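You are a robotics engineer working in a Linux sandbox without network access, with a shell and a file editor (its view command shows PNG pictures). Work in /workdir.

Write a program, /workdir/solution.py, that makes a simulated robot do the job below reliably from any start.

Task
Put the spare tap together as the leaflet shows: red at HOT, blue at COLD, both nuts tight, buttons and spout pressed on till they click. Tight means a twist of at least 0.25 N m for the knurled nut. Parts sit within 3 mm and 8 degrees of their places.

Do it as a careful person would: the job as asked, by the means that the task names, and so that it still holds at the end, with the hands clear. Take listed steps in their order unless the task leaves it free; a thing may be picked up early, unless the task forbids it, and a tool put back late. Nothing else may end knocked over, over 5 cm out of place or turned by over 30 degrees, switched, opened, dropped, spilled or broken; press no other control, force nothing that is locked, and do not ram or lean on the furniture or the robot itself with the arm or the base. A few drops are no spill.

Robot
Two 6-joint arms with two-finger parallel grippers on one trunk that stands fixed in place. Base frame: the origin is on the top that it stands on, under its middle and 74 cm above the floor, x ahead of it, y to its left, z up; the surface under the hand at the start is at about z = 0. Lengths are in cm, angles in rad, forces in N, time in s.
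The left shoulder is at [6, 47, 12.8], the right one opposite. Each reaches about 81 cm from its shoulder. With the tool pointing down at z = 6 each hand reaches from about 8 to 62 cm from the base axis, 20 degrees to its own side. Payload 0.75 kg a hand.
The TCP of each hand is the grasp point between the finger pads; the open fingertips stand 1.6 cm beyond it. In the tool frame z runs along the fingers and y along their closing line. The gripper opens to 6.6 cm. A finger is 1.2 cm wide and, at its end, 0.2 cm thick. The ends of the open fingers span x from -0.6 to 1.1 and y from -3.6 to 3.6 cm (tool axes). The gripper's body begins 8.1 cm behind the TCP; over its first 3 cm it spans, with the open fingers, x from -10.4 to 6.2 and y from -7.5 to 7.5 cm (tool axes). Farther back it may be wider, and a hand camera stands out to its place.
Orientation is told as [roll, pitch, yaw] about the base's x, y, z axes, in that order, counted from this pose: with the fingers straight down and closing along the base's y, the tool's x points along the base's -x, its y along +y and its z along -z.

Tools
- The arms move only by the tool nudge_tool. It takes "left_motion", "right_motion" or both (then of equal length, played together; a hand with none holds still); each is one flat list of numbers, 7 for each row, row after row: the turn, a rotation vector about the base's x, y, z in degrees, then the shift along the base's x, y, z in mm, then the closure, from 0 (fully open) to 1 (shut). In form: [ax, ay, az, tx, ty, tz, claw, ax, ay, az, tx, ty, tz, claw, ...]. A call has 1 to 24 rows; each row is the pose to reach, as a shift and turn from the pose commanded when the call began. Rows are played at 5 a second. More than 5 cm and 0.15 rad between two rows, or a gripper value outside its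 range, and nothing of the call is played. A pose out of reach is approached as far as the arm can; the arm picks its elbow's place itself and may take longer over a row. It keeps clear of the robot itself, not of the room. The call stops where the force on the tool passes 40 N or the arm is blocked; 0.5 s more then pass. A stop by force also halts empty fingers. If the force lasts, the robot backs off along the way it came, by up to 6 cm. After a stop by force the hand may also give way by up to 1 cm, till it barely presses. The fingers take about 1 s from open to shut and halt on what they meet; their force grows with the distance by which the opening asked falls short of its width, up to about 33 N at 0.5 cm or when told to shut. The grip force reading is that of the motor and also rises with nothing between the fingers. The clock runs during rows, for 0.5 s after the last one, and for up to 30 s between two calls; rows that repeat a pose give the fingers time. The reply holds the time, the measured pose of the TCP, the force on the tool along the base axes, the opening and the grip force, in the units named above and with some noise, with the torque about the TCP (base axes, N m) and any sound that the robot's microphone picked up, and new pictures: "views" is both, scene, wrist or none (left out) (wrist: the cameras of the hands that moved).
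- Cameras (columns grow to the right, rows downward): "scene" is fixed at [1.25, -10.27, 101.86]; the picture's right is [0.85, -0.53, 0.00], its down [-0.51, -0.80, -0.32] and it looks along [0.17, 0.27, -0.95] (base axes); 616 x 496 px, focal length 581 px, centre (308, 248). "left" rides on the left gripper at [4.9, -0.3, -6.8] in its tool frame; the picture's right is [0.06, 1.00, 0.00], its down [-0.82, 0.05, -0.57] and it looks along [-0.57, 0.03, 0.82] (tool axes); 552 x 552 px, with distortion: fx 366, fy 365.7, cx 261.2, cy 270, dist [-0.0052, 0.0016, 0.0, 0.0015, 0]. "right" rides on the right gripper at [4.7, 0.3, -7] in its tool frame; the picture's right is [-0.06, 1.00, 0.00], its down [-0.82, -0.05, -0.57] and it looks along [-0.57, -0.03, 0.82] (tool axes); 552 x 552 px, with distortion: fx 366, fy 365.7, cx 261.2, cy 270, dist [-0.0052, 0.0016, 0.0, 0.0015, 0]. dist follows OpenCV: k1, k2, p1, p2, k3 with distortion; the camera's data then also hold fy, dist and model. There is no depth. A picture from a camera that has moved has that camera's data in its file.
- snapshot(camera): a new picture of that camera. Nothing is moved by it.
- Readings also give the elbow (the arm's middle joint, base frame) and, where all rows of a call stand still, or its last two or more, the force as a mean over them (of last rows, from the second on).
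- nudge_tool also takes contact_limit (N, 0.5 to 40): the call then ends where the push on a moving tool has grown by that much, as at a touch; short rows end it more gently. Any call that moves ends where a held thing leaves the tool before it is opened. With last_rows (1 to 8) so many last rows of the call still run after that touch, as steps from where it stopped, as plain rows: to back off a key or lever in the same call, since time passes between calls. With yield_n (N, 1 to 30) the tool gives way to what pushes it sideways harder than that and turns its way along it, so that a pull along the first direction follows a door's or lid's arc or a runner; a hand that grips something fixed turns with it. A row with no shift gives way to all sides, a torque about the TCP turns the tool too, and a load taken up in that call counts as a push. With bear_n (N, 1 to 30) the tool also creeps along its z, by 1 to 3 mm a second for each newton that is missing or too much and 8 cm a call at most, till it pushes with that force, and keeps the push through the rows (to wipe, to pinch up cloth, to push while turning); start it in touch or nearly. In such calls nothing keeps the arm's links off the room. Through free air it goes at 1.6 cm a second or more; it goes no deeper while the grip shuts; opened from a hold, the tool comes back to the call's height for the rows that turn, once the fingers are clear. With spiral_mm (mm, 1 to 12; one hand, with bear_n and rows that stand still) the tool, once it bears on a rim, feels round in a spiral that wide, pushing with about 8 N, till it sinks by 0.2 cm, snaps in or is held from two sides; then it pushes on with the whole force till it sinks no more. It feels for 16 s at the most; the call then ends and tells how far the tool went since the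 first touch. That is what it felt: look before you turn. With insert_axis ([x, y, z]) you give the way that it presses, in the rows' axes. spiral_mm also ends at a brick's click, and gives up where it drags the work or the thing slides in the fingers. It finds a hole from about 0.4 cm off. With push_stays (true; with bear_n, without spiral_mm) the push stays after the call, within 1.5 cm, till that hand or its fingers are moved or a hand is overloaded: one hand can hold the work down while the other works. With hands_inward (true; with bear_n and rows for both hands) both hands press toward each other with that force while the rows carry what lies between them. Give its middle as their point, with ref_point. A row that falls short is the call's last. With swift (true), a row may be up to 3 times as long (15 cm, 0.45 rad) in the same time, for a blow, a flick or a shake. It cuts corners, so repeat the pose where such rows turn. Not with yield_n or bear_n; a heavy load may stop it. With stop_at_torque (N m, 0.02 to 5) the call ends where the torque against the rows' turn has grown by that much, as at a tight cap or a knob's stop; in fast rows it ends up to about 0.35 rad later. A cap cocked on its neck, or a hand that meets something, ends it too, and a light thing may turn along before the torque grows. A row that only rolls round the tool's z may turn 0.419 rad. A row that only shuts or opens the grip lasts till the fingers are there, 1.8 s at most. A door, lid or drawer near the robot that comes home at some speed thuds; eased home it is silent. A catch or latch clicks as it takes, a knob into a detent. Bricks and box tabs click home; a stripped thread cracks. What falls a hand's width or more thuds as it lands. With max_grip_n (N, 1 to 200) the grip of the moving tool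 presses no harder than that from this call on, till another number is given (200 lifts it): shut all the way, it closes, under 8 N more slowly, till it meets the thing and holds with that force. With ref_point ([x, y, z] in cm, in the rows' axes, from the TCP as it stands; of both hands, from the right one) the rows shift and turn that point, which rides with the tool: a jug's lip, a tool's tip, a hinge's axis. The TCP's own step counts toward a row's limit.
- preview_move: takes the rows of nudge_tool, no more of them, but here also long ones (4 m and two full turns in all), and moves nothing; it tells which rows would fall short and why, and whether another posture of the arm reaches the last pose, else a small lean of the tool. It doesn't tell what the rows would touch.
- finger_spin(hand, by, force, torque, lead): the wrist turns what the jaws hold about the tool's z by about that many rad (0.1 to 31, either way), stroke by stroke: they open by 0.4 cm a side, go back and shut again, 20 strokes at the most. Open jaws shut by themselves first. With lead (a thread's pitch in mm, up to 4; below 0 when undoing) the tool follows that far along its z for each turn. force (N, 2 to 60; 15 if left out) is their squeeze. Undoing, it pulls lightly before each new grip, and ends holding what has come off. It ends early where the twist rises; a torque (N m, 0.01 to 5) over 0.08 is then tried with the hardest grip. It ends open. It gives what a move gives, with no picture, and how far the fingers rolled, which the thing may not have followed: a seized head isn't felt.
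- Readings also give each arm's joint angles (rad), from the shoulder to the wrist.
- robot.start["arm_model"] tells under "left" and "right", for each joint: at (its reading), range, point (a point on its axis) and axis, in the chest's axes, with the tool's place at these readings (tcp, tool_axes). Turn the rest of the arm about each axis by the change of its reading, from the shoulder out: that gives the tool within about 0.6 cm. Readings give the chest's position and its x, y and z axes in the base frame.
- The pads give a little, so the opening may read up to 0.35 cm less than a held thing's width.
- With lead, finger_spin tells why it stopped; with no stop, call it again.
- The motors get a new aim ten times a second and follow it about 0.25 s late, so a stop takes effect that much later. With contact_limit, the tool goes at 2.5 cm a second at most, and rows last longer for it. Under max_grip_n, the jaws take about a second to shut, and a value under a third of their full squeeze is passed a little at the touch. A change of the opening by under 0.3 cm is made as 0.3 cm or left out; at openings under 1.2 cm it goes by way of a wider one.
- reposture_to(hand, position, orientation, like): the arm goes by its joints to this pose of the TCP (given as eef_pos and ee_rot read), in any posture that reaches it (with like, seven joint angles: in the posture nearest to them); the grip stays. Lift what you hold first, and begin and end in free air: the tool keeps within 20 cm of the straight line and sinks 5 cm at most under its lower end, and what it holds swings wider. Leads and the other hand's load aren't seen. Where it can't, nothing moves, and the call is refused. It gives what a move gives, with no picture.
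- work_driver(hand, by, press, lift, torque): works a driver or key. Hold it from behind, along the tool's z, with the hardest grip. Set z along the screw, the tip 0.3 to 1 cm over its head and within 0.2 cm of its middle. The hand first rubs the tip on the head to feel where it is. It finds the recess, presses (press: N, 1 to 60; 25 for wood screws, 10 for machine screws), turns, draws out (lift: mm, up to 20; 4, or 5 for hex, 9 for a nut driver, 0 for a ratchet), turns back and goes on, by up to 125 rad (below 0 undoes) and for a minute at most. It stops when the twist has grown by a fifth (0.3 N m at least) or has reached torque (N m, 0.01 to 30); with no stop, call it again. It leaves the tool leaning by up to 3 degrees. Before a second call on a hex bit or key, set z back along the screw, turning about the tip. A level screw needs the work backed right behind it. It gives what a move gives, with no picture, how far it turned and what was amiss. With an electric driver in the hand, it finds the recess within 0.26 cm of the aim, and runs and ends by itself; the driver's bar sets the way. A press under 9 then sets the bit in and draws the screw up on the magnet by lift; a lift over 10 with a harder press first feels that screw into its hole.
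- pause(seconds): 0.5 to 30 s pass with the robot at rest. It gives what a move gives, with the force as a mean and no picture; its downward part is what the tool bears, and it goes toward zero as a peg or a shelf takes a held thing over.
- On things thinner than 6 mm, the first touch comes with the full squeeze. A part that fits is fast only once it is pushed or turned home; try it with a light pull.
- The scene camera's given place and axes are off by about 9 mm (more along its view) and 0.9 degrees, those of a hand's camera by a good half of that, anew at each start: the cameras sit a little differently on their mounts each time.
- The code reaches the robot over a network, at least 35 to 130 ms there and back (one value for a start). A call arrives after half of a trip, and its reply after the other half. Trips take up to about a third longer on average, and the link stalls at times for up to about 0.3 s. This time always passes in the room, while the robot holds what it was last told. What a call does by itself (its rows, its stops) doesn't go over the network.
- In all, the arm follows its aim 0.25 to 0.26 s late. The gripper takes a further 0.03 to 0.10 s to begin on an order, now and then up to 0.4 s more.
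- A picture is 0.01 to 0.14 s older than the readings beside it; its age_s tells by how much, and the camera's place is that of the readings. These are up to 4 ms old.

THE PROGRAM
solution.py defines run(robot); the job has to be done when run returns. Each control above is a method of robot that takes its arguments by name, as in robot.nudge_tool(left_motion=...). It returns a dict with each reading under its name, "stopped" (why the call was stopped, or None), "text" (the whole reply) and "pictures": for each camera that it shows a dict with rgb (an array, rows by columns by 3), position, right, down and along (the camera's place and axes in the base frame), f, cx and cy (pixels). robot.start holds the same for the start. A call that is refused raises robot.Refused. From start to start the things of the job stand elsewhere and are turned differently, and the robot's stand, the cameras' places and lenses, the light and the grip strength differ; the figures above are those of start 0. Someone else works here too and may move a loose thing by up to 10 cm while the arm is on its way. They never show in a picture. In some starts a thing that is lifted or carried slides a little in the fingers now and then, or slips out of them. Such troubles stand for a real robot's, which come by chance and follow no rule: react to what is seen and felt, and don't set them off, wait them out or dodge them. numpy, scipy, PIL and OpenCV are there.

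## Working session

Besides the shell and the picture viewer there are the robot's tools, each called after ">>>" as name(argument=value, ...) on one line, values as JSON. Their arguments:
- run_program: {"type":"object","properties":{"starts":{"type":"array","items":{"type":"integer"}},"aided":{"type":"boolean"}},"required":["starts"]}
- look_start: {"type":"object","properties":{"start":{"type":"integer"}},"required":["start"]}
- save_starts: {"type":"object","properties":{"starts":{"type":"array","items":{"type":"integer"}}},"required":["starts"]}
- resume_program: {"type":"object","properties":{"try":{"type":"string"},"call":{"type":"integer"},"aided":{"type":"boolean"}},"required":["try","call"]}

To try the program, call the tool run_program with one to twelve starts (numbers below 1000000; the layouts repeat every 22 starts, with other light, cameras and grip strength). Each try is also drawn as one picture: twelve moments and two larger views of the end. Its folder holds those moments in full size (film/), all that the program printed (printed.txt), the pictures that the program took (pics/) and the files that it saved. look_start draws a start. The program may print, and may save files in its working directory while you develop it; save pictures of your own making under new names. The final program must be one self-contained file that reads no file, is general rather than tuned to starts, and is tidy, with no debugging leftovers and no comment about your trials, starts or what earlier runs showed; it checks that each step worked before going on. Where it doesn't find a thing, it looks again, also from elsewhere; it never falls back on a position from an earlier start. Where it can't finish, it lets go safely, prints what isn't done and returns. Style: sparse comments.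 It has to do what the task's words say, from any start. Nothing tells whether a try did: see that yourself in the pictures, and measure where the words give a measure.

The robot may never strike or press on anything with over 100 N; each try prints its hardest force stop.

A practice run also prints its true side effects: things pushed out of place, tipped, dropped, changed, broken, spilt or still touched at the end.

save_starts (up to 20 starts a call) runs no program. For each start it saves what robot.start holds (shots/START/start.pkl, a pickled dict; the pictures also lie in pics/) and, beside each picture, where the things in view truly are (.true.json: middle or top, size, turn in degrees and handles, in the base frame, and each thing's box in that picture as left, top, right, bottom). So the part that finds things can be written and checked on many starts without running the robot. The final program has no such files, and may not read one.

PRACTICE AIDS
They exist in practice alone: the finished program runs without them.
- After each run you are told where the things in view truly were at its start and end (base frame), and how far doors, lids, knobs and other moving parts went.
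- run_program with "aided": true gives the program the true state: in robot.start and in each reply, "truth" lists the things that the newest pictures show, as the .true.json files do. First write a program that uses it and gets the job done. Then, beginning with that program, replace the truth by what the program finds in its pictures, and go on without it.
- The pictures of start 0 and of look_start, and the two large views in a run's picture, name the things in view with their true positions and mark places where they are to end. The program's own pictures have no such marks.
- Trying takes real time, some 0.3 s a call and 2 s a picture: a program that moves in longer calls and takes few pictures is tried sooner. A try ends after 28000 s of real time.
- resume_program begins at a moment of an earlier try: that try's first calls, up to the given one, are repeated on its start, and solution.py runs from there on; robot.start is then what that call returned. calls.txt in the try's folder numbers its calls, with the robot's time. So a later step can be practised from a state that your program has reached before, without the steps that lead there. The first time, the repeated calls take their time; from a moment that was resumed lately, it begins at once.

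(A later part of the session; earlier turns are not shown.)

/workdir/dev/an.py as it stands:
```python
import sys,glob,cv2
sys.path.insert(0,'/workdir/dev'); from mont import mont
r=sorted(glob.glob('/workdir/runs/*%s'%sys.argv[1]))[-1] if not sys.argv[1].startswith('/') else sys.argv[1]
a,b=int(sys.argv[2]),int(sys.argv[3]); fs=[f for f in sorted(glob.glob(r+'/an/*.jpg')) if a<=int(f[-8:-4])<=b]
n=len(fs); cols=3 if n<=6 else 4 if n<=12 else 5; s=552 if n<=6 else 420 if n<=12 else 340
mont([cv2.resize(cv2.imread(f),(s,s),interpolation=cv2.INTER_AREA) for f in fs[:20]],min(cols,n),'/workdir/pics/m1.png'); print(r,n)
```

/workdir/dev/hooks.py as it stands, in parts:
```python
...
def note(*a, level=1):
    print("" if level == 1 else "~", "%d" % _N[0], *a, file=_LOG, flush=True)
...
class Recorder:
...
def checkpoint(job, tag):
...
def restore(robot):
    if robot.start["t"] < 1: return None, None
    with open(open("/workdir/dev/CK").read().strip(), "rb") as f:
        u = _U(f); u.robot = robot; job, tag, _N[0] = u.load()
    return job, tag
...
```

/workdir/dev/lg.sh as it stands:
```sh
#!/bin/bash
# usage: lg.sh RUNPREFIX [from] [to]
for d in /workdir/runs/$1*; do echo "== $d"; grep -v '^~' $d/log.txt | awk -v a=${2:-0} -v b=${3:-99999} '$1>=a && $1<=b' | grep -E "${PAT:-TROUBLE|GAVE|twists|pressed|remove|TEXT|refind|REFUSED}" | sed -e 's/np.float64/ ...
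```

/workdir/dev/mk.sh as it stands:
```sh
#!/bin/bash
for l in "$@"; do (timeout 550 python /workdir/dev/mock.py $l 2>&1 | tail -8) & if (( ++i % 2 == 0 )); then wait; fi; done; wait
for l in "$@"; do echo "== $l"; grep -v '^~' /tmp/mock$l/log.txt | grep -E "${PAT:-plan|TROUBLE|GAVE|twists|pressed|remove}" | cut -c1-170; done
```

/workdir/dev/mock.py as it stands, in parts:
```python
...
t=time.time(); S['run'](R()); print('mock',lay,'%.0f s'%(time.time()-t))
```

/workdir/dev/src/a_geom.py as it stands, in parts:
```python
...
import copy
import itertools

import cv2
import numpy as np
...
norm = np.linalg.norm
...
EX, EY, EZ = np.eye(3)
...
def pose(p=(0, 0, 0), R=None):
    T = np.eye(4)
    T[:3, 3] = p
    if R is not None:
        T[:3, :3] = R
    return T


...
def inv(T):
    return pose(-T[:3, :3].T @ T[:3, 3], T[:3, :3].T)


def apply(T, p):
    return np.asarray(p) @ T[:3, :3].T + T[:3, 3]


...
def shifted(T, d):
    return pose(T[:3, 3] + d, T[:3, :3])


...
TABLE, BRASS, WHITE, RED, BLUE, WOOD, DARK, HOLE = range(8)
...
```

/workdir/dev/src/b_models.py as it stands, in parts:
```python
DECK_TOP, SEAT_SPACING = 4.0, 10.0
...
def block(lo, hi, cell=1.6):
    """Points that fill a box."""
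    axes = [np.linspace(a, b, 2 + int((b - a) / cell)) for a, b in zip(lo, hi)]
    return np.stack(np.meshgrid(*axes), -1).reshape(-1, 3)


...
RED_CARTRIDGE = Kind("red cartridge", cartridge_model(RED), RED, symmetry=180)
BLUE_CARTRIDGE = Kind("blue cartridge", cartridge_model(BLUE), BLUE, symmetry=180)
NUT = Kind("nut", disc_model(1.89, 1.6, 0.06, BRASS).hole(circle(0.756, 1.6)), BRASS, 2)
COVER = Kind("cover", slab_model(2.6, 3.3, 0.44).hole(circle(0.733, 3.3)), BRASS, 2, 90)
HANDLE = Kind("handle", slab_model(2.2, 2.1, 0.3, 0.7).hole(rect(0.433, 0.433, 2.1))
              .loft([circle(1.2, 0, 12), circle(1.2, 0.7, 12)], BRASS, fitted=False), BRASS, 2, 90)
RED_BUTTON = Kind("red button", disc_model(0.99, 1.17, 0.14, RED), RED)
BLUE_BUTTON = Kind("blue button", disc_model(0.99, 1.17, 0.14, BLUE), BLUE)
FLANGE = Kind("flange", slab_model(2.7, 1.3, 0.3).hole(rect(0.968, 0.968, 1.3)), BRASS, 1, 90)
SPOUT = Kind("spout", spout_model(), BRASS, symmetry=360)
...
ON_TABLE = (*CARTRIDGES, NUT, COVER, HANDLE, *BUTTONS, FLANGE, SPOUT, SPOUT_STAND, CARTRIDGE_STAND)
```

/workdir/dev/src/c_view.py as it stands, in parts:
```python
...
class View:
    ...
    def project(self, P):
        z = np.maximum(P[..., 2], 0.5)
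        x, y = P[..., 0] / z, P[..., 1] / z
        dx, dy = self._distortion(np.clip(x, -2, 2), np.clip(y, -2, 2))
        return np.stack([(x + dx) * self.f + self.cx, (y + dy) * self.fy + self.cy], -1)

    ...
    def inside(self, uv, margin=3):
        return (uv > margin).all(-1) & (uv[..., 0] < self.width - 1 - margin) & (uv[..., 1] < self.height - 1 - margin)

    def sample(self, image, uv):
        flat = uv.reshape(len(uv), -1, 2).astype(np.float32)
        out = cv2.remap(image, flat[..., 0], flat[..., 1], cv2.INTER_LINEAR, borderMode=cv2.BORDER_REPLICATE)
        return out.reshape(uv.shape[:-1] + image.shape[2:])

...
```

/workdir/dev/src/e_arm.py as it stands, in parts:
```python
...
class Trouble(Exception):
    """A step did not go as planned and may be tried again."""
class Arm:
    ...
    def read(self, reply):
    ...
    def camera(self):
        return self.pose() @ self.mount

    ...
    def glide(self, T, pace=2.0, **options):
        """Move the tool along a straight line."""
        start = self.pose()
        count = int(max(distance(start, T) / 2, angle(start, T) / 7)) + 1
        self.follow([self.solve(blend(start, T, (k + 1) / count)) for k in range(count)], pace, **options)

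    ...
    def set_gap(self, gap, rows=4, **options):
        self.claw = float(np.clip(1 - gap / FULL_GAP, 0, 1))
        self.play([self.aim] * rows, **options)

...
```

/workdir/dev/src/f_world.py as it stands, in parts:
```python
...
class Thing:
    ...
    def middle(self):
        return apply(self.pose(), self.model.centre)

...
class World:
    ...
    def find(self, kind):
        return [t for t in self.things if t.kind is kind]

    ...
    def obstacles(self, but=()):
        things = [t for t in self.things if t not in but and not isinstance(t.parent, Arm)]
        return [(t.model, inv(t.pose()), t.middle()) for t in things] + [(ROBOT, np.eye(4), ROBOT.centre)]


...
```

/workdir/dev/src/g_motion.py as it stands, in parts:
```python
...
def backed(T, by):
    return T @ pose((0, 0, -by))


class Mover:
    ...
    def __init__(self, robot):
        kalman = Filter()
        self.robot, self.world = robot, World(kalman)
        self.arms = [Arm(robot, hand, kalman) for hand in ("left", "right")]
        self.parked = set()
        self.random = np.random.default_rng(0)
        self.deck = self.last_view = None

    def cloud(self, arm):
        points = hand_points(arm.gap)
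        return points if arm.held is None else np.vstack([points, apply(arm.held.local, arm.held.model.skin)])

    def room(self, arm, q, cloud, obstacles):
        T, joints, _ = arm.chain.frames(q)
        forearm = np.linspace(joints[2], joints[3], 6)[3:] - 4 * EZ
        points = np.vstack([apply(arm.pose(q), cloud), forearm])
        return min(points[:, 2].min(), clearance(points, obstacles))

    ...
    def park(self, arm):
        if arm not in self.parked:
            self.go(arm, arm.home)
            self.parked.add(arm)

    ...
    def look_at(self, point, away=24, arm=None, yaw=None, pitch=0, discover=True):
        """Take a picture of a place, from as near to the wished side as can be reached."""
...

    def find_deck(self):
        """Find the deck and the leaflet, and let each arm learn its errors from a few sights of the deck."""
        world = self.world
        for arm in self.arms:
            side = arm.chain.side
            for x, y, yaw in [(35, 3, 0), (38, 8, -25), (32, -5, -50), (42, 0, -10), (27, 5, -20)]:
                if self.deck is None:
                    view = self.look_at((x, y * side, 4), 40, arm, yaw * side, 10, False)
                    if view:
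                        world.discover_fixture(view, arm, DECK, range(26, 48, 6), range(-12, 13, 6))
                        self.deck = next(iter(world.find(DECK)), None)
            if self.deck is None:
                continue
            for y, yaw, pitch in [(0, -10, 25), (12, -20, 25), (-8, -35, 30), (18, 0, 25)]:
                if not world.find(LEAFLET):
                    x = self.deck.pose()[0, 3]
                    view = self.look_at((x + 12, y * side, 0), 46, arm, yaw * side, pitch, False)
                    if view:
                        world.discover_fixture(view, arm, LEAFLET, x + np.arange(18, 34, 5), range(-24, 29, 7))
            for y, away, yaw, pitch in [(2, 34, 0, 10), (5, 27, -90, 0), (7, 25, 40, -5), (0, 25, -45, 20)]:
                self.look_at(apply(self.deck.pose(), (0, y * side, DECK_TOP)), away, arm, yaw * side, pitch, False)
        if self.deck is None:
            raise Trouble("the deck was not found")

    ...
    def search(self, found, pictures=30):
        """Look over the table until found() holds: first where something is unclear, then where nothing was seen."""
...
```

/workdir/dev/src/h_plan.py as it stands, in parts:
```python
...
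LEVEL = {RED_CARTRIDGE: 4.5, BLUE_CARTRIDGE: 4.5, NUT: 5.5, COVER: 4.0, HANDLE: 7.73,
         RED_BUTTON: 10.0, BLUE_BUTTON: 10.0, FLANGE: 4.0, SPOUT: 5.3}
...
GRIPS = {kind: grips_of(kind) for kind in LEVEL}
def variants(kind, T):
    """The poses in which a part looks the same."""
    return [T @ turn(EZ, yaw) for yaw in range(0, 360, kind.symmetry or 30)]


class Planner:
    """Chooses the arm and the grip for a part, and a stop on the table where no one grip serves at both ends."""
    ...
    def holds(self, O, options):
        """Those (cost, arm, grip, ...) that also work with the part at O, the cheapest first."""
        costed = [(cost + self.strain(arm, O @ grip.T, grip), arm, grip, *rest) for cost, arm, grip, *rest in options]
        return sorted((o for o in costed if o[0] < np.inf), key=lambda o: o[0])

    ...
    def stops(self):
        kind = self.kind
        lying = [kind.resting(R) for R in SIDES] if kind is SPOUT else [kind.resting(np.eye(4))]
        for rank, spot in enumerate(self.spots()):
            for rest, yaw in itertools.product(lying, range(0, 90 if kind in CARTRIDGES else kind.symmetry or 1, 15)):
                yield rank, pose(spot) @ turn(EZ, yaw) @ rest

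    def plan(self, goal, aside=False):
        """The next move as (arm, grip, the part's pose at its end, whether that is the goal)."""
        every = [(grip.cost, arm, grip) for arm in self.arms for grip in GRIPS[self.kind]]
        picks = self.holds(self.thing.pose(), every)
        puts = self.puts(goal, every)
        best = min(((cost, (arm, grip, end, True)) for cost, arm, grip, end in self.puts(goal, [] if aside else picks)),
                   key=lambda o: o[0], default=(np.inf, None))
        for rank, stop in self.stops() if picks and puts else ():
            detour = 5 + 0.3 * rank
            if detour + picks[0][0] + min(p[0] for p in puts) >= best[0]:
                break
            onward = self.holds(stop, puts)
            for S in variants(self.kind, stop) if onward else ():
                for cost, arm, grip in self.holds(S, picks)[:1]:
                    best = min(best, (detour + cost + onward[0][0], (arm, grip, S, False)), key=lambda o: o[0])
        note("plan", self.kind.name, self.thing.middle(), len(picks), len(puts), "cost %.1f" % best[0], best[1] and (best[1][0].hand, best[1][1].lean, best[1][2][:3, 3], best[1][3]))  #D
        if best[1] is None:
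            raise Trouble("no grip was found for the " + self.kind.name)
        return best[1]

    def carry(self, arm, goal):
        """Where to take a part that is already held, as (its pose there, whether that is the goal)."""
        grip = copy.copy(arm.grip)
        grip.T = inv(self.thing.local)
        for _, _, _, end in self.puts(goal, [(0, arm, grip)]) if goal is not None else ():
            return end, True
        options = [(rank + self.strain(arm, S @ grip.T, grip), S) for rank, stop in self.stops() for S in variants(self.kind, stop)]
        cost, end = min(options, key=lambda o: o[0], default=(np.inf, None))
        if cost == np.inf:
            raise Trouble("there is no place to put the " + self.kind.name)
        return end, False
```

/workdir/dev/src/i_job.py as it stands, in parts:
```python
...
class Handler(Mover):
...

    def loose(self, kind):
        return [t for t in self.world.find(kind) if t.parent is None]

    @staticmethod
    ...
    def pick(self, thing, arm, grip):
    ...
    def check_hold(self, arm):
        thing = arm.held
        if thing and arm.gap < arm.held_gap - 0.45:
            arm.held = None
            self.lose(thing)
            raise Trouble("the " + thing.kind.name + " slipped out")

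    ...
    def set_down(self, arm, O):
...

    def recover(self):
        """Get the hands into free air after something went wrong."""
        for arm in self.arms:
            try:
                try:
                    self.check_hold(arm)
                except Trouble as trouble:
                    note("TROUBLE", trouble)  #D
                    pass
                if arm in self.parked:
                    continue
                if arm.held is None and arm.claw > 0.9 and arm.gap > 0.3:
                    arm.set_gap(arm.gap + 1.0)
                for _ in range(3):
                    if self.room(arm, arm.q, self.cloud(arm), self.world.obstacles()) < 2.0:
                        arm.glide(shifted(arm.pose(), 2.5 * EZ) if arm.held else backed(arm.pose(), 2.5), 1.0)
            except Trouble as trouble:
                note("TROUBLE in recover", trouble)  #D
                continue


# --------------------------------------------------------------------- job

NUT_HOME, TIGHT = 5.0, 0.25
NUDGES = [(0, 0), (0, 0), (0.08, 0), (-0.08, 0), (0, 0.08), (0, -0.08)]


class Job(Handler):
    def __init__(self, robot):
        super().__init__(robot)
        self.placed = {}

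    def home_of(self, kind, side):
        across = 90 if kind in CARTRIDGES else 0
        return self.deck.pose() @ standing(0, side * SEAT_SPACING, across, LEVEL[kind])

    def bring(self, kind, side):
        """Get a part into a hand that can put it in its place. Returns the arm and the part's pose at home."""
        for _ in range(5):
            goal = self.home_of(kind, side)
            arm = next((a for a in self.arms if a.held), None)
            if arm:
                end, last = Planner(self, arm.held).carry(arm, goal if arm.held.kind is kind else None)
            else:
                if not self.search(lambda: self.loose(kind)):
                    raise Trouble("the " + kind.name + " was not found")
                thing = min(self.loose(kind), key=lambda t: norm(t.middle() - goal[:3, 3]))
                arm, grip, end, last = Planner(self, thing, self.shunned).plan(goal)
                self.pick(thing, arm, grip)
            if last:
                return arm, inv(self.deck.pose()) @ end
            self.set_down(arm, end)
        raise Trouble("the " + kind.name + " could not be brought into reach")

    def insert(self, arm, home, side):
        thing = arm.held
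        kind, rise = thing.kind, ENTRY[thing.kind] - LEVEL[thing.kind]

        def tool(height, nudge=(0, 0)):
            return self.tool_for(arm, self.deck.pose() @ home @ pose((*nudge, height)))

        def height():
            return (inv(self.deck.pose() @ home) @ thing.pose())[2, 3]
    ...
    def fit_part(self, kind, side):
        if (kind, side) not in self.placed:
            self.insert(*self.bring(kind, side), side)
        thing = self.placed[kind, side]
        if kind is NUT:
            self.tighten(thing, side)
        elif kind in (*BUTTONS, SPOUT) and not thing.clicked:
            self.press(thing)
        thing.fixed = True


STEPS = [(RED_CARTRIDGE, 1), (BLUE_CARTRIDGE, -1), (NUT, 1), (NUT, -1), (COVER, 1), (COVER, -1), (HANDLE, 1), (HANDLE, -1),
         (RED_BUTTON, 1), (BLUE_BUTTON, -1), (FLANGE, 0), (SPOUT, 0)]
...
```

```bash
cd /workdir; PAT="." W=260 dev/lg.sh 016 | grep -v "saw\|no fit" | head -90
```

```text
== /workdir/runs/016_start4
 509 CHECKPOINT 8
 509 plan red button [15.75 21.37 0.58] 80 108 cost 1.0 ('left', 0, array([34.77, 10.23, 9.97]), True)
 520 pick red button left [-0.28 0.22 0.58 0.17 0.11 -0.03] [-0.5 -0.4 2.2]
 521 gap 1.88 27.3
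 525 held True [ 0.29 0.08 -0.29 -0.03 -0.08 0. ] 1.88
 528 held True [ 0.22 0.08 -0.21 -0.05 0.03 0. ] 1.88
 530 entry red button [ 0.08 0.29 10.57 -0.34 -0.21 -0.13]
 535 TEXT nudge_tool ['heard: snap']
 535 lowered red button [ 0.38 -0.7 -1.31 -0.34 -0.27 -0.21] [ 1. -1. 18.1]
 536 held True [ 0.16 0.07 -0.11 -0.03 -0.2 0. ] 1.88
 541 placed red button True [ 0.42 -0.37 -1.3 -0.01 -0. -0. ]
 541 CHECKPOINT 9
 541 plan blue button [21.32 17.45 0.59] 75 108 cost 6.3 ('left', 26, array([34.89, -9.76, 9.98]), True)
 549 pick blue button left [ 0.29 -0.34 -0.07 -0.35 -0.46 -0.07] [ 1.9 -6. -1.3]
 550 gap 1.91 26.8
 555 held True [-0.56 0.05 -0.22 -0.01 0.04 -0.01] 1.91
 558 held True [-0.54 0.02 -0.58 -0. -0.07 -0. ] 1.91
 566 entry blue button [ 0.2 -0.03 12.87 0.08 0.29 0.23]
 573 lowered blue button [-0.61 1.68 -0.57 1.04 0.17 -0.28] [ 0.2 4.1 15.2]
 574 held True [-0.96 0.01 -1.16 0. -0.15 0. ] 1.89
 579 placed blue button True [-0.32 -0.01 -1.22 0. -0.1 -0. ]
 589 TEXT nudge_tool ['heard: snap']
 589 pressed blue button left 0.14 [-0.9 0.6 15.7] 1
 591 CHECKPOINT 10
 591 plan flange [ 11.58 -17.85 0.67] 22 56 cost 1.8 ('right', 0, array([34.83, 0.23, 3.98]), True)
 598 pick flange right [ 0.03 -0.11 0.92 -0.09 0.29 -0.4 ] [-0.3 -1.4 1.8]
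 599 gap 5.37 27.4
 603 held True [ 0.19 -0.03 -1.38 0.25 -0.34 0.33] 5.37
 606 held True [-1.11 -0.2 -1.16 0.7 1.75 0.91] 5.37
 614 entry flange [-0.01 -0.27 42.22 -0.14 -0.37 0.03]
 628 lowered flange [ 1.62 0.29 0.17 -0.27 -0.65 -0.09] [ 0.8 1.1 18. ]
 629 held True [-2.61 -0.02 -0.18 0.53 6.87 0.37] 5.37
 634 placed flange True [ 0.8 0.21 0.1 -0.9 3.1 0.01]
 634 CHECKPOINT 11
 634 plan spout [ 29.11 -28.78 2.13] 2 25 cost 6.7 ('right', 90, array([ 7.9 , -13.66, 2.17]), False)
 644 pick spout right [ 0.16 0.19 -0.09 -0.06 -0.32 0.03] [0.4 0. 2.5]
 645 gap 4.06 26.9
 648 held True [ 0.53 -0.11 -1.2 0.22 -0.32 0.03] 4.06
 650 held True [ 0.64 -0.01 -1.21 0.03 -0.59 -0.07] 4.06
 659 plan spout [ 14.96 -11.97 2.19] 6 25 cost 1.5 ('right', -60, array([34.81, 0.25, 5.27]), True)
 669 pick spout right [-0.48 0.03 0.22 -0.19 0.58 0.17] [-1.3 -0.6 0.2]
 670 gap 4.37 27.1
 673 held True [ 0.33 -0.27 1.94 0.19 1.33 -0.24] 4.37
 676 held True [-0.02 -0.16 0.66 0.02 -0.94 -0.05] 4.37
 679 held True [ 0.12 -0.22 0.27 0.17 -1.84 0.06] 4.37
 687 entry spout [-0.34 0.64 28.88 1.09 -0.59 -0.38]
 700 lowered spout [-0.8 6.33 2.75 2.29 0.47 -0.88] [-0.2 -2.9 15.5]
 701 held True [ 0.09 -0.31 0.1 0.32 0.27 -0.44] 4.37
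 706 placed spout True [-0.22 -0.05 3.14 1.9 -2.86 1.41]
 723 TEXT nudge_tool ['heard: snap']
 723 pressed spout left -0.09 [ 8.4 9.5 22.5] 1
 726 cpu 10.939116247
```

View /workdir/runs/016_start4/film.png

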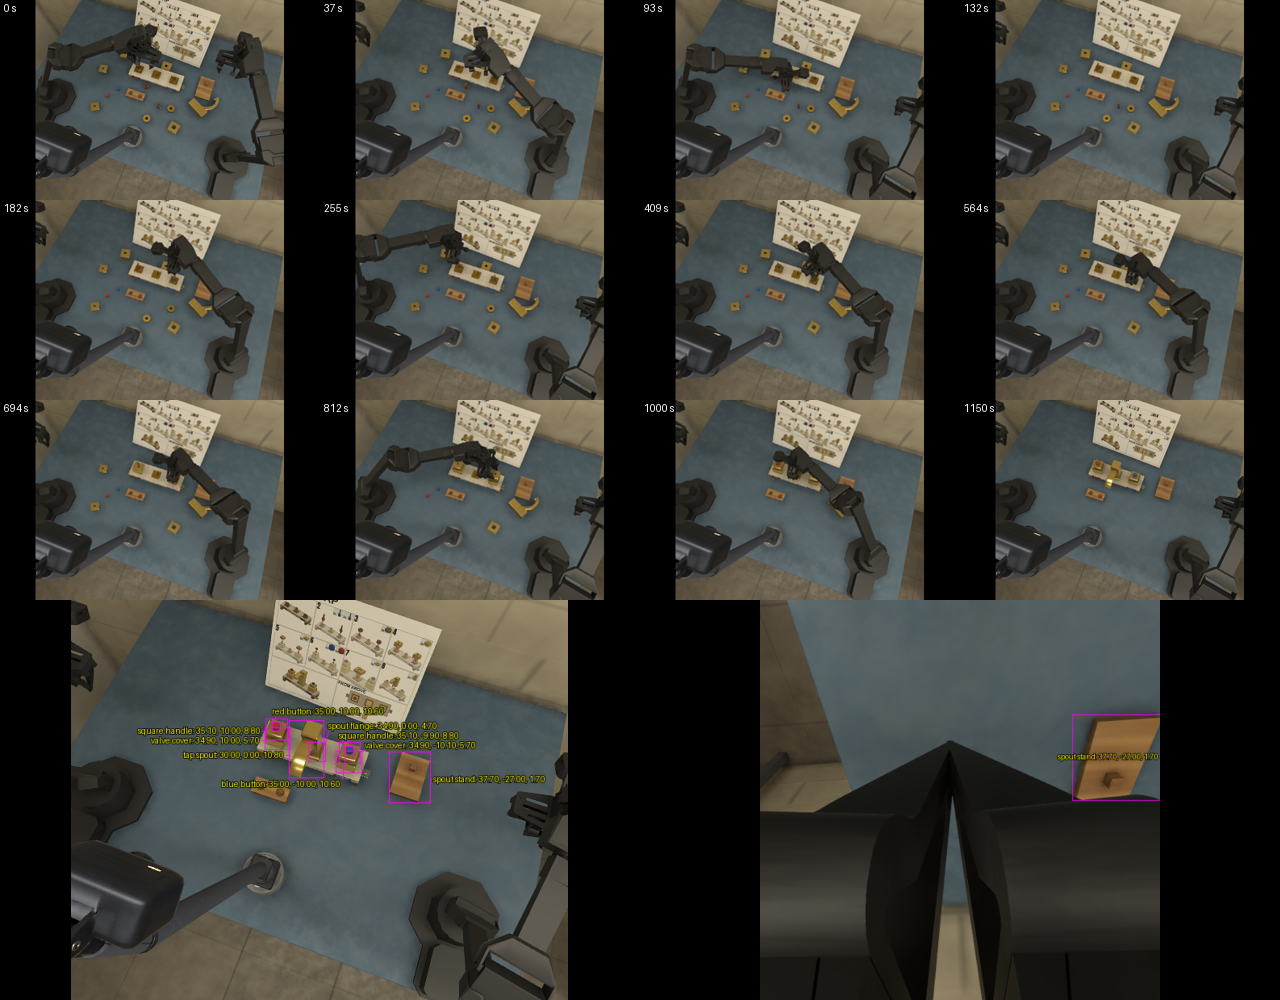

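```bash
cd /workdir; cat dev/mock.py | head -150; python - <<'E'
import json
L=json.load(open('/workdir/dev/layouts.json'))
print(type(L), len(L)); 
x=L[0] if isinstance(L,list) else L['0']
print(x)
E
```

```text
# crude stand-in for the robot, only to catch logic errors before a real try
import sys,os,json,pickle,runpy,time
lay=int(sys.argv[1]); d=f'/tmp/mock{lay}'; os.system(f'rm -rf {d}'); os.makedirs(d); os.chdir(d)
S=runpy.run_path('/workdir/solution.py'); globals().update({k:v for k,v in S.items() if not k.startswith('__')})
L=json.load(open('/workdir/dev/layouts.json'))[str(lay)]; rng=np.random.default_rng(lay)
KN={'red cartridge':RED_CARTRIDGE,'blue cartridge':BLUE_CARTRIDGE,'valve cover':COVER,'square handle':HANDLE,'knurled nut':NUT,'red button':RED_BUTTON,'blue button':BLUE_BUTTON,'spout flange':FLANGE,'tap spout':SPOUT,'cartridge stand':CARTRIDGE_STAND,'spout stand':SPOUT_STAND,'leaflet':LEAFLET}
B=[]; dk=(35,-10)
for t in L:
    k=KN[t['name']]; x,y,z=t['centre']
    if k is CARTRIDGE_STAND: dk=(x+13.5,y-7)
    if k is SPOUT:
        R=turn(EZ,t['yaw']+90)@(turn(EX,-90 if t['yaw']>0 else 90) if t['tilt']>45 else turn(EY,-t['tilt'])); T=pose((x,y,z))@R@pose(-k.model.centre)
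    else: T=standing(x,y,t['yaw']+(90 if k is LEAFLET else 0))
    B.append([k,T])
B.append([DECK,standing(*dk)])
COL={BRASS:(170,140,70),WHITE:(200,195,185),RED:(170,50,50),BLUE:(40,80,160),WOOD:(165,120,85),DARK:(45,43,40),HOLE:(60,50,30)}
class R:
    class Refused(Exception): pass
    def __init__(s):
        s.st=pickle.load(open(f'/workdir/shots/{lay}/start.pkl','rb')); s.A={}
        for h in('left','right'):
            c=Chain(s.st,h); T=pose(s.st[h+'_eef_pos'],Rotation.from_euler('xyz',s.st[h+'_ee_rot']).as_matrix()@DOWN); p=s.st['pictures'][h]
            s.A[h]=dict(c=c,q=c.joints(T),cmd=T,gap=6.6,off=rng.normal(0,[.01,.015,.015,.03,.03,.03]),M=inv(T)@View(p,(0,0)).told,held=None,F=0,dM=pose(rng.normal(0,.25,3)),snd='',turns=0)
        s.start=s.st
    def true(s,a): return a['c'].tool(a['q']+a['off'])
    def reply(s,stopped=None,**extra):
        o=dict(stopped=stopped,text='t: 0',pictures={},**extra)
        for h,a in s.A.items():
            T=a['c'].tool(a['q']); o[h+'_eef_pos']=list(T[:3,3].round(2)); o[h+'_ee_rot']=list(Rotation.from_matrix(T[:3,:3]@DOWN).as_euler('xyz').round(3)); o[h+'_finger_gap']=a['gap']; o[h+'_force']=[0,0,a['F']]; o[h+'_moment']=[0,0,0.4*(a['turns']>17)]; o[h+'_joint angles']=[0]*7; o[h+'_finger_force']=0
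            o['text']+=a['snd']; a['snd']=''
        return o
    def floor(s,b):
        k,T=b; p=T[:3,3]-[*dk,0]
        if abs(p[0])<1 and min(abs(p[1]-y) for y in(-10,0,10))<1 and k in S.get('LEVEL',{}): return S['LEVEL'][k]-T[2,3]
        return -apply(T,k.model.corners)[:,2].min()
    def drive(s,a,T,claw):
        aim=a['c'].joints(T); assert (aim>a['c'].low-.02).all() and (aim<a['c'].high+.02).all(),aim
        hi=np.array([4,40,13,4,6,7])*1e-3; lo=np.array([-4,0,0,-5,-8,-6])*1e-3; q=np.clip(a['q'],aim+lo,aim+hi); a['turns']=(a['turns']+max(q[5]-a['q'][5],0)*bool(a['held'] and a['held'][0][0] is NUT)) if s.true(a)[2,3]<9 else 0; a['q']=q+(q!=a['q'])*rng.normal(0,.0007,6); a['cmd']=T; a['F']=0
        if a['held']:
            b,rel=a['held']; b[1]=s.true(a)@rel; up=s.floor(b)
            if up>0: a['q']=a['c'].joints(shifted(a['c'].tool(a['q']),up*EZ)); b[1]=s.true(a)@rel; a['F']=up*12; a['snd']='\nsound: a click'*(b[0] in(SPOUT,*BUTTONS))
        if claw is None: return
        want=6.6*(1-claw)
        if a['held'] and want>a['gap']: b=a['held'][0]; b[1]=shifted(b[1],s.floor(b)*EZ); a['held']=None
        if not a['held']:
            W=s.true(a); line=apply(W,PINCH+np.linspace(-a['gap']/2,a['gap']/2,67)[:,None]*EY)
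            for b in sorted(B,key=lambda b:-b[0].size):
                ins=b[0].model.clearance(apply(inv(b[1]),line))<0
                if b[0].loose and ins.any() and np.ptp(np.flatnonzero(ins))*a['gap']/66>want: a['gap']=np.ptp(np.flatnonzero(ins))*a['gap']/66; a['held']=(b,inv(W)@b[1]); break
            else: a['gap']=want
    def nudge_tool(s,left_motion=None,right_motion=None,**kw):
        for h,m in(('left',left_motion),('right',right_motion)):
            if m:
                a=s.A[h]; C=P=a['cmd']; m=np.reshape(m,(-1,7)); assert len(m)<=24
                for r in m:
                    T=pose(C[:3,3]+r[3:6]/10,rot(rad(r[:3]))@C[:3,:3]); assert distance(T,P)<5 and angle(T,P)<8.59,(distance(T,P),angle(T,P)); P=T; s.drive(a,T,r[6])
        return s.snapshot('left' if left_motion else 'right') if kw.get('views')=='wrist' else s.reply()
    def reposture_to(s,hand,position,orientation,like=None):
        s.drive(s.A[hand],pose(position,Rotation.from_euler('xyz',orientation).as_matrix()@DOWN),None); return s.reply()
    def pause(s,seconds): return s.reply()
    def finger_spin(s,hand,**kw): return s.reply('the twist rose',strokes=3)
    def snapshot(s,camera):
        a=s.A[camera]; p=dict(s.st['pictures'][camera]); told=a['c'].tool(a['q'])@a['M']
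        p.update(position=told[:3,3],right=told[:3,0],down=told[:3,1],along=told[:3,2]); v=View(p,(0,0)); base=inv(s.true(a)@a['dM']@a['M'])
        im=np.zeros((1104,1104,3),'uint8'); im[:]=(85,102,115); items=[]
        for k,T in B:
            for pc in k.model.pieces:
                m=Model(); m.pieces=[pc]; items.append((apply(T,pc[5])[:,2].max()-30*(k is LEAFLET),m,base@T))
            m=Model(); m.holes=k.model.holes; items.append((apply(T,k.model.corners)[:,2].max()+.001,m,base@T))
        items.append((99,finger_model(a['gap']),base@s.true(a)))
        for z,m,T in sorted(items,key=lambda i:i[0]):
            for poly,mat in v.outlines(m,T):
                if not m.holes or T[2,3]>3: cv2.fillConvexPoly(im,np.round((poly*2+.5-.5*unit(poly-poly.mean(0)))*8).astype('i4'),tuple(float(c*(.85+.15*(z%1))) for c in COL[mat]),shift=3)
        p['rgb']=cv2.resize(im,(552,552),interpolation=cv2.INTER_AREA); o=s.reply(); o['pictures']={camera:p}; return o
t=time.time(); S['run'](R()); print('mock',lay,'%.0f s'%(time.time()-t))
<class 'dict'> 22
[{'name': 'red cartridge', 'centre': [14.1, 32.8, 3.2], 'yaw': 42.0, 'tilt': 0}, {'name': 'valve cover', 'centre': [43.0, 20.9, 1.7], 'yaw': -93.0, 'tilt': 0}, {'name': 'square handle', 'centre': [16.1, 22.0, 1.1], 'yaw': 5.0, 'tilt': 0}, {'name': 'blue cartridge', 'centre': [42.9, 29.1, 3.2], 'yaw': -32.0, 'tilt': 0}, {'name': 'valve cover', 'centre': [51.2, 46.7, 1.7], 'yaw': -111.0, 'tilt': 0}, {'name': 'square handle', 'centre': [34.9, 36.5, 1.1], 'yaw': 139.0, 'tilt': 0}, {'name': 'spout flange', 'centre': [16.3, -5.7, 0.7], 'yaw': 72.0, 'tilt': 0}, {'name': 'knurled nut', 'centre': [13.0, 2.6, 0.8], 'yaw': 42.0, 'tilt': 0}, {'name': 'red button', 'centre': [37.5, 26.3, 0.6], 'yaw': 93.0, 'tilt': 0}, {'name': 'knurled nut', 'centre':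 [26.0, -9.1, 0.8], 'yaw': 59.0, 'tilt': 0}, {'name': 'blue button', 'centre': [22.5, 32.9, 0.6], 'yaw': 128.0, 'tilt': 0}, {'name': 'tap spout', 'centre': [38.2, -7.7, 4.3], 'yaw': 172.0, 'tilt': 16}, {'name': 'cartridge stand', 'centre': [21.5, 12.0, 0.7], 'yaw': -90.0, 'tilt': 0}, {'name': 'leaflet', 'centre': [59.6, 13.2, 13.3], 'yaw': -93.0, 'tilt': 0}, {'name': 'spout stand', 'centre': [37.7, -22.0, 1.7], 'yaw': -90.0, 'tilt': 0}]
```

View /workdir/start0/pics/000_scene.png

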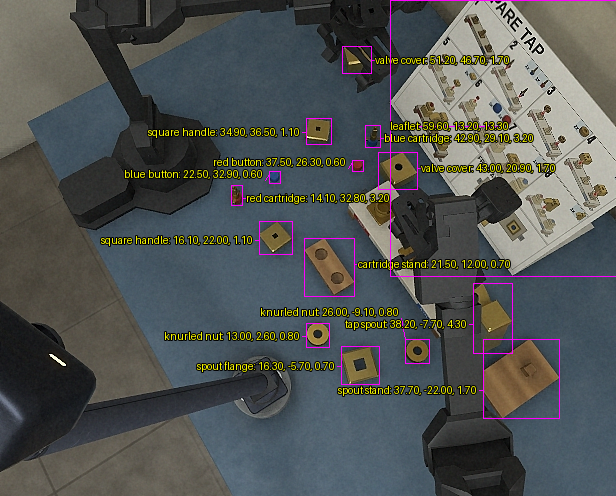

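```bash
cd /workdir; python dev/an.py 015_start9 0 20; cat dev/mont.py; cat dev/build.py; ls runs/015_start9/pics | head -5
```

```text
/workdir/runs/015_start9 8
import cv2,numpy as np,glob,sys
def mont(ims,cols,out):
    h=max(i.shape[0] for i in ims); w=max(i.shape[1] for i in ims)
    ims=[cv2.copyMakeBorder(i,0,h-i.shape[0],0,w-i.shape[1],cv2.BORDER_CONSTANT) for i in ims]
    while len(ims)%cols: ims.append(np.zeros_like(ims[0]))
    cv2.imwrite(out,np.vstack([np.hstack(ims[i:i+cols]) for i in range(0,len(ims),cols)]))
import glob,sys,re
final='final' in sys.argv; extra=[a for a in sys.argv[1:] if a.endswith('.py')]
out=''
for f in sorted(glob.glob('/workdir/dev/src/*.py')):
    out+=open(f).read()
    if f.endswith('a_geom.py') and not final: out+=open('/workdir/dev/hooks.py').read()
for e in extra: out+='\n\n'+open(e).read()
if final: out=''.join(l for l in out.splitlines(True) if not l.rstrip().endswith('#D'))
compile(out,'solution.py','exec'); open('/workdir/solution.py','w').write(out); print(len(out.splitlines()),'lines')
000_left.json
000_left.png
000_right.json
000_right.png
000_scene.json
```

View /workdir/pics/m1.png

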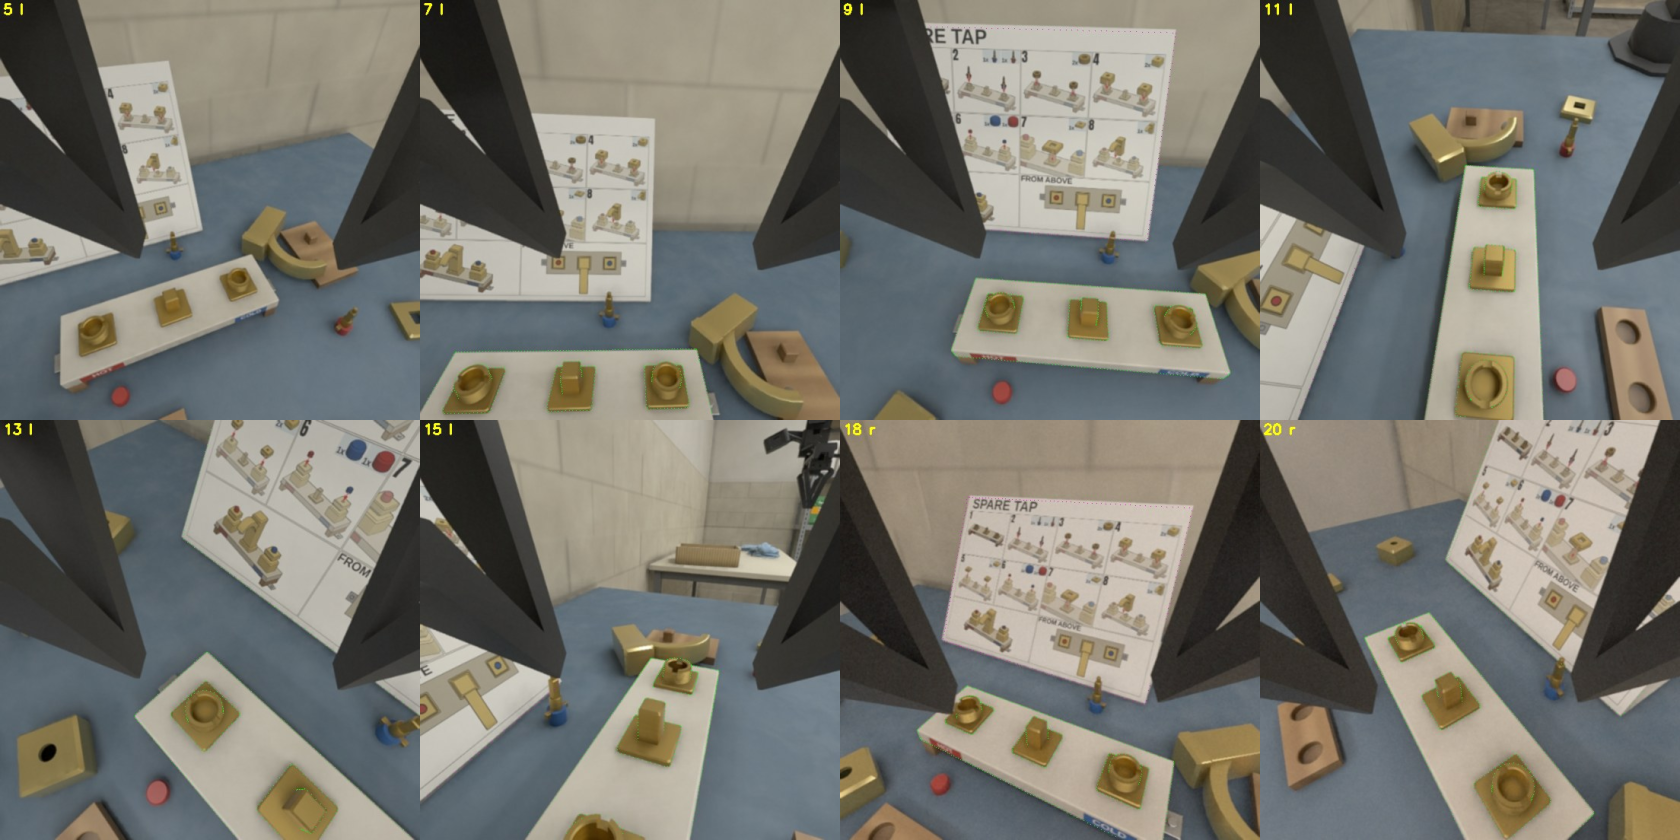

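```bash
cd /workdir; grep -h placed runs/01[356]*/log.txt | awk '{print $3,$4,$5}' | sed 's/\[.*//' | sort | uniq -c
python - <<'E'
import re
def sub(f,a,b,n=1):
    p='/workdir/dev/src/'+f; s=open(p).read(); assert s.count(a)>=1,(f,a); assert n!=1 or s.count(a)==1,(f,a,s.count(a)); open(p,'w').write(s.replace(a,b))
open('/workdir/dev/ed.py','w').write('''def sub(f,a,b,n=1):
    p='/workdir/dev/src/'+f; s=open(p).read(); assert s.count(a)>=1,(f,a); assert n!=1 or s.count(a)==1,(f,a,s.count(a)); open(p,'w').write(s.replace(a,b))
def between(f,a,b,new):
    p='/workdir/dev/src/'+f; s=open(p).read(); assert s.count(a)==1,(f,a,s.count(a)); i=s.index(a); j=s.index(b,i+1) if b else len(s); open(p,'w').write(s[:i]+new+s[j:])
''')
exec(open('/workdir/dev/ed.py').read())
sub('g_motion.py','''        self.deck = self.last_view = None
''','''        self.deck = self.last_view = None
        self.hot_on_left = 0.0
''')
sub('g_motion.py','''    def find_deck(self):
''','''    def read_labels(self, arm, view):
        """Gather evidence on which end of the deck bears the red HOT label and which the blue COLD one."""
        T = inv(arm.camera()) @ self.deck.pose()
        for side in (1, -1) if inv(T)[0, 3] < -8 else ():
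            uv = view.project(apply(T, block((-4.5, -1.5, 2.7), (-4.5, 1.5, 3.6), 0.3) + side * SEAT_SPACING * EY))
            clear = view.inside(uv) & (view.sample(view.blocked, uv) < 0.01)
            self.hot_on_left += side * np.mean(clear * view.sample(view.looks[RED] - view.looks[BLUE], uv))

    def find_deck(self):
''')
sub('g_motion.py','''                self.look_at(apply(self.deck.pose(), (0, y * side, DECK_TOP)), away, arm, yaw * side, pitch, False)
''','''                view = self.look_at(apply(self.deck.pose(), (0, y * side, DECK_TOP)), away, arm, yaw * side, pitch, False)
                if view:
                    self.read_labels(arm, view)
        note("labels %.2f" % self.hot_on_left)  #D
''')
between('h_plan.py','    def plan(self, goal, aside=False):','    def carry(','''    def plan(self, goal, aside=False):
        """The next move as (arm, grip, the part's pose at its end, whether that is the goal), or None."""
        every = [(grip.cost, arm, grip) for arm in self.arms for grip in GRIPS[self.kind]]
        picks = self.holds(self.thing.pose(), every)
        puts = self.puts(goal, every)
        best = min(((cost, (arm, grip, end, True)) for cost, arm, grip, end in self.puts(goal, [] if aside else picks)),
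                   key=lambda o: o[0], default=(np.inf, None))
        for rank, stop in self.stops() if picks and (puts or aside) else ():
            detour = 5 + 0.3 * rank
            if detour + picks[0][0] + min((p[0] for p in puts), default=0) >= best[0]:
                break
            onward = min([o[0] for o in self.holds(stop, puts)] + [self.relay_cost(stop, every, aside)])
            for S in variants(self.kind, stop) if onward < np.inf else ():
                for cost, arm, grip in self.holds(S, picks)[:1]:
                    best = min(best, (detour + cost + onward, (arm, grip, S, False)), key=lambda o: o[0])
        note("plan", self.kind.name, self.thing.middle(), len(picks), len(puts), "cost %.1f" % best[0], best[1] and (best[1][0].hand, best[1][1].lean, best[1][2][:3, 3], best[1][3]))  #D
        return best[1]

''')
sub('h_plan.py','[self.relay_cost(stop, every, aside)]','[12 if aside else np.inf]')
between('i_job.py','    def bring(self, kind, side):','    def insert(','''    def looming(self, goal):
        """Loose parts that stand higher than the deck close to a place on it."""
        def distance_to(thing):
            points = apply(thing.pose(), thing.model.skin) - goal[:3, 3] * [1, 1, 0]
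            return norm(points[points[:, 2] > DECK_TOP + 2.5, :2], axis=1).min(initial=np.inf)
        return [t for t in self.loose(*LEVEL) if distance_to(t) < 7]

    def next_move(self, thing, goal):
        """The part to move next, this one or one that is in its way, and the plan for it."""
        beside = [t for t in self.loose(*LEVEL) if norm(t.middle() - thing.middle()) < t.model.radius + thing.model.radius + 3]
        beside.sort(key=lambda t: norm(t.middle() - thing.middle()))
        for part in [t for t in self.looming(goal) if t is not thing] + [thing] + beside[1:]:
            plan = Planner(self, part, self.shunned).plan(goal if part is thing else self.home_of(part.kind, 0), part is not thing)
            if plan:
                return part, plan
        self.world.doubts.append(thing.middle())
        self.look_at(thing.middle(), yaw=self.random.uniform(-180, 180))
        raise Trouble("no grip was found for the " + thing.kind.name)

    def bring(self, kind, side):
        """Get a part into a hand that can put it in its place. Returns the arm and the part's pose at home."""
        for _ in range(5):
            goal = self.home_of(kind, side)
            arm = next((a for a in self.arms if a.held), None)
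            if arm:
                end, last = Planner(self, arm.held).carry(arm, goal if arm.held.kind is kind else None)
            else:
                if not self.search(lambda: self.loose(kind)):
                    raise Trouble("the " + kind.name + " was not found")
                thing = min(self.loose(kind), key=lambda t: norm(t.middle() - goal[:3, 3]))
                thing, (arm, grip, end, last) = self.next_move(thing, goal)
                self.pick(thing, arm, grip)
            if last:
                return arm, inv(self.deck.pose()) @ end
            self.set_down(arm, end)
        raise Trouble("the " + kind.name + " could not be brought into reach")

''')
sub('i_job.py','''    def loose(self, kind):
        return [t for t in self.world.find(kind) if t.parent is None]
''','''    def loose(self, *kinds):
        return [t for t in self.world.things if t.kind in kinds and t.parent is None]
''')
between('i_job.py','    def recover(self):','# --------------------------------------------------------------------- job','''    def recover(self):
        """Get the hands into free air after something went wrong."""
        for arm in self.arms:
            with suppress(Trouble):
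                self.check_hold(arm)
            if arm not in self.parked:
                with suppress(Trouble):
                    if arm.held is None and arm.claw > 0.9 and arm.gap > 0.3:
                        arm.set_gap(arm.gap + 1.0)
                    for _ in range(3):
                        if self.room(arm, arm.q, self.cloud(arm), self.world.obstacles()) < 2.0:
                            arm.glide(shifted(arm.pose(), 2.5 * EZ) if arm.held else backed(arm.pose(), 2.5), 1.0)

    def persist(self, attempts, action, *arguments):
        """Try something till it works. Raises the last trouble if it never does."""
        for left in reversed(range(attempts)):
            try:
                return action(*arguments)
            except Trouble as trouble:
                note("TROUBLE", trouble)  #D
                self.recover()
                if not left:
                    raise

    def stand_clear(self, arm):
        if arm.held:
            self.set_down(arm, Planner(self, arm.held).carry(arm, None)[0])
        self.park(arm)


''')
between('i_job.py','STEPS = [(RED','','''    def survey(self):
        self.find_deck()
        self.search(lambda: all(len(self.world.find(kind)) >= kind.count for kind in ON_TABLE))


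HOT, COLD, MIDDLE = 1, -1, 0
STEPS = [(RED_CARTRIDGE, HOT), (BLUE_CARTRIDGE, COLD), (NUT, HOT), (NUT, COLD), (COVER, HOT), (COVER, COLD),
         (HANDLE, HOT), (HANDLE, COLD), (RED_BUTTON, HOT), (BLUE_BUTTON, COLD), (FLANGE, MIDDLE), (SPOUT, MIDDLE)]


def run(robot):
    robot = Recorder(robot)  #D
    job, todo = Job(robot), list(STEPS)
    resumed, first = restore(robot)  #D
    if resumed: job, todo = resumed, todo[first:]; job.survey = lambda: job.__dict__.pop("survey"); job.__dict__.setdefault("hot_on_left", 1)  #D
    try:
        job.persist(3, job.survey)
        while todo:
            checkpoint(job, 12 - len(todo))  #D
            if 12 - len(todo) >= int(open("/workdir/dev/N").read()): break  #D
            kind, end = todo[0]
            job.persist(8, job.fit_part, kind, end if job.hot_on_left >= 0 else -end)
            todo.pop(0)
    except Trouble as trouble:
        note("GAVE UP", trouble)  #D
        where = {HOT: " at HOT", COLD: " at COLD", MIDDLE: ""}
        print(f"Stopped because {trouble}. Not done:", ", ".join(kind.name + where[end] for kind, end in todo))
    for arm in sorted(job.arms, key=lambda a: a in job.parked):
        try:
            job.persist(3, job.stand_clear, arm)
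        except Trouble as trouble:
            print(f"The {arm.hand} hand is not clear: {trouble}.")
    note("cpu", _time.process_time())  #D
''')
sub('i_job.py','''        thing.fixed = True


    def survey''','''        thing.fixed = True

    def survey''')
sub('a_geom.py','import itertools\n','import itertools\nfrom contextlib import suppress\n')
E
python dev/build.py; PAT="plan|TROUBLE|GAVE|pressed|remove|labels" dev/mk.sh 0 15
```

```text
      1 blue button True
      4 blue cartridge True
      8 cover True 
      2 flange True 
      8 handle True 
      8 nut True 
      4 red button True
      2 red cartridge False
      2 red cartridge True
      1 spout True 
1994 lines
mock 0 34 s
mock 15 38 s
== 0
 24 labels 0.00
 29 remove handle [16.35 -6.42  1.05]
 34 plan red cartridge [13.98 32.8   3.1 ] 14 28 cost 0.2 ('left', 0, array([34.91, 15.03,  4.5 ]), True)
 64 plan spout [38.1  -7.67  4.3 ] 24 26 cost 7.6 ('right', -52, array([  3.69, -25.99,   2.17]), False)
 89 plan blue cartridge [42.79 29.09  3.1 ] 20 46 cost 2.7 ('left', -16, array([34.87, -4.99,  4.5 ]), True)
 122 plan nut [12.89  2.61  0.8 ] 52 84 cost 0.3 ('left', 0, array([34.89, 15.  ,  5.5 ]), True)
 235 plan nut [25.88 -9.09  0.8 ] 76 132 cost 0.3 ('right', 0, array([34.88, -5.  ,  5.5 ]), True)
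 273 remove red button [37.39 26.3   0.58]
 346 plan cover [42.88 20.91  1.65] 18 28 cost 0.4 ('left', 0, array([34.89, 15.02,  4.  ]), True)
 390 plan cover [51.08 46.69  1.65] 28 44 cost 2.8 ('left', 16, array([34.89, -4.99,  4.  ]), True)
 433 plan handle [16.   22.01  1.05] 28 28 cost 0.2 ('left', 0, array([34.89, 15.01,  7.73]), True)
 466 plan handle [34.79 36.5   1.05] 28 44 cost 2.8 ('left', 16, array([34.88, -4.99,  7.73]), True)
 500 plan red button [37.39 26.3   0.58] 56 84 cost 0.8 ('left', 0, array([34.89, 15.01, 10.  ]), True)
 525 plan blue button [22.4  32.91  0.59] 76 132 cost 4.0 ('left', 16, array([34.89, -4.99, 10.  ]), True)
 549 plan flange [16.2  -5.68  0.65] 33 52 cost 1.7 ('left', 0, array([34.89,  5.01,  4.  ]), True)
 584 plan spout [  9.15 -20.91   2.17] 6 26 cost 1.4 ('right', -52, array([34.89,  5.01,  5.3 ]), True)
== 15
 24 labels 0.00
 52 remove cartridge stand [ 47.74 -25.68   0.7 ]
 94 plan red cartridge [34.87 25.56  3.1 ] 22 28 cost 0.1 ('left', 0, array([39.98, 15.08,  4.5 ]), True)
 126 plan blue cartridge [49.39 -4.1   3.1 ] 9 36 cost 2.6 ('right', -16, array([40.  , -4.92,  4.5 ]), True)
 157 plan nut [21.9   1.46  0.8 ] 150 84 cost 0.2 ('left', 0, array([39.98, 15.08,  5.5 ]), True)
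 272 plan nut [ 22.12 -14.94   0.8 ] 87 132 cost 0.3 ('right', 0, array([40.  , -4.92,  5.5 ]), True)
 390 plan cover [48.18 11.28  1.65] 1 28 cost 1.7 ('left', 0, array([39.98, 15.08,  4.  ]), True)
 433 plan cover [51.15 36.48  1.65] 26 36 cost 5.0 ('left', -26, array([40.  , -4.92,  4.  ]), True)
 478 plan handle [23.78 23.36  1.05] 22 28 cost 0.2 ('left', 0, array([39.98, 15.08,  7.73]), True)
 511 plan handle [25.75 42.55  1.05] 26 36 cost 4.9 ('left', 26, array([40.  , -4.92,  7.73]), True)
 544 plan red button [19.79 15.85  0.58] 91 84 cost 0.9 ('left', 0, array([39.98, 15.08, 10.  ]), True)
 570 remove cartridge stand [ 49.93 -26.89   0.7 ]
 570 plan blue button [30.76 31.06  0.59] 75 132 cost 6.1 ('left', 26, array([40.  , -4.92, 10.  ]), True)
 596 plan flange [32.11 -6.32  0.65] 10 36 cost 5.3 ('left', 16, array([39.99,  5.08,  4.  ]), True)
 631 plan spout [ 47.11 -23.1    6.49] 20 20 cost 1.6 ('right', -52, array([39.99,  5.08,  5.3 ]), True)
```

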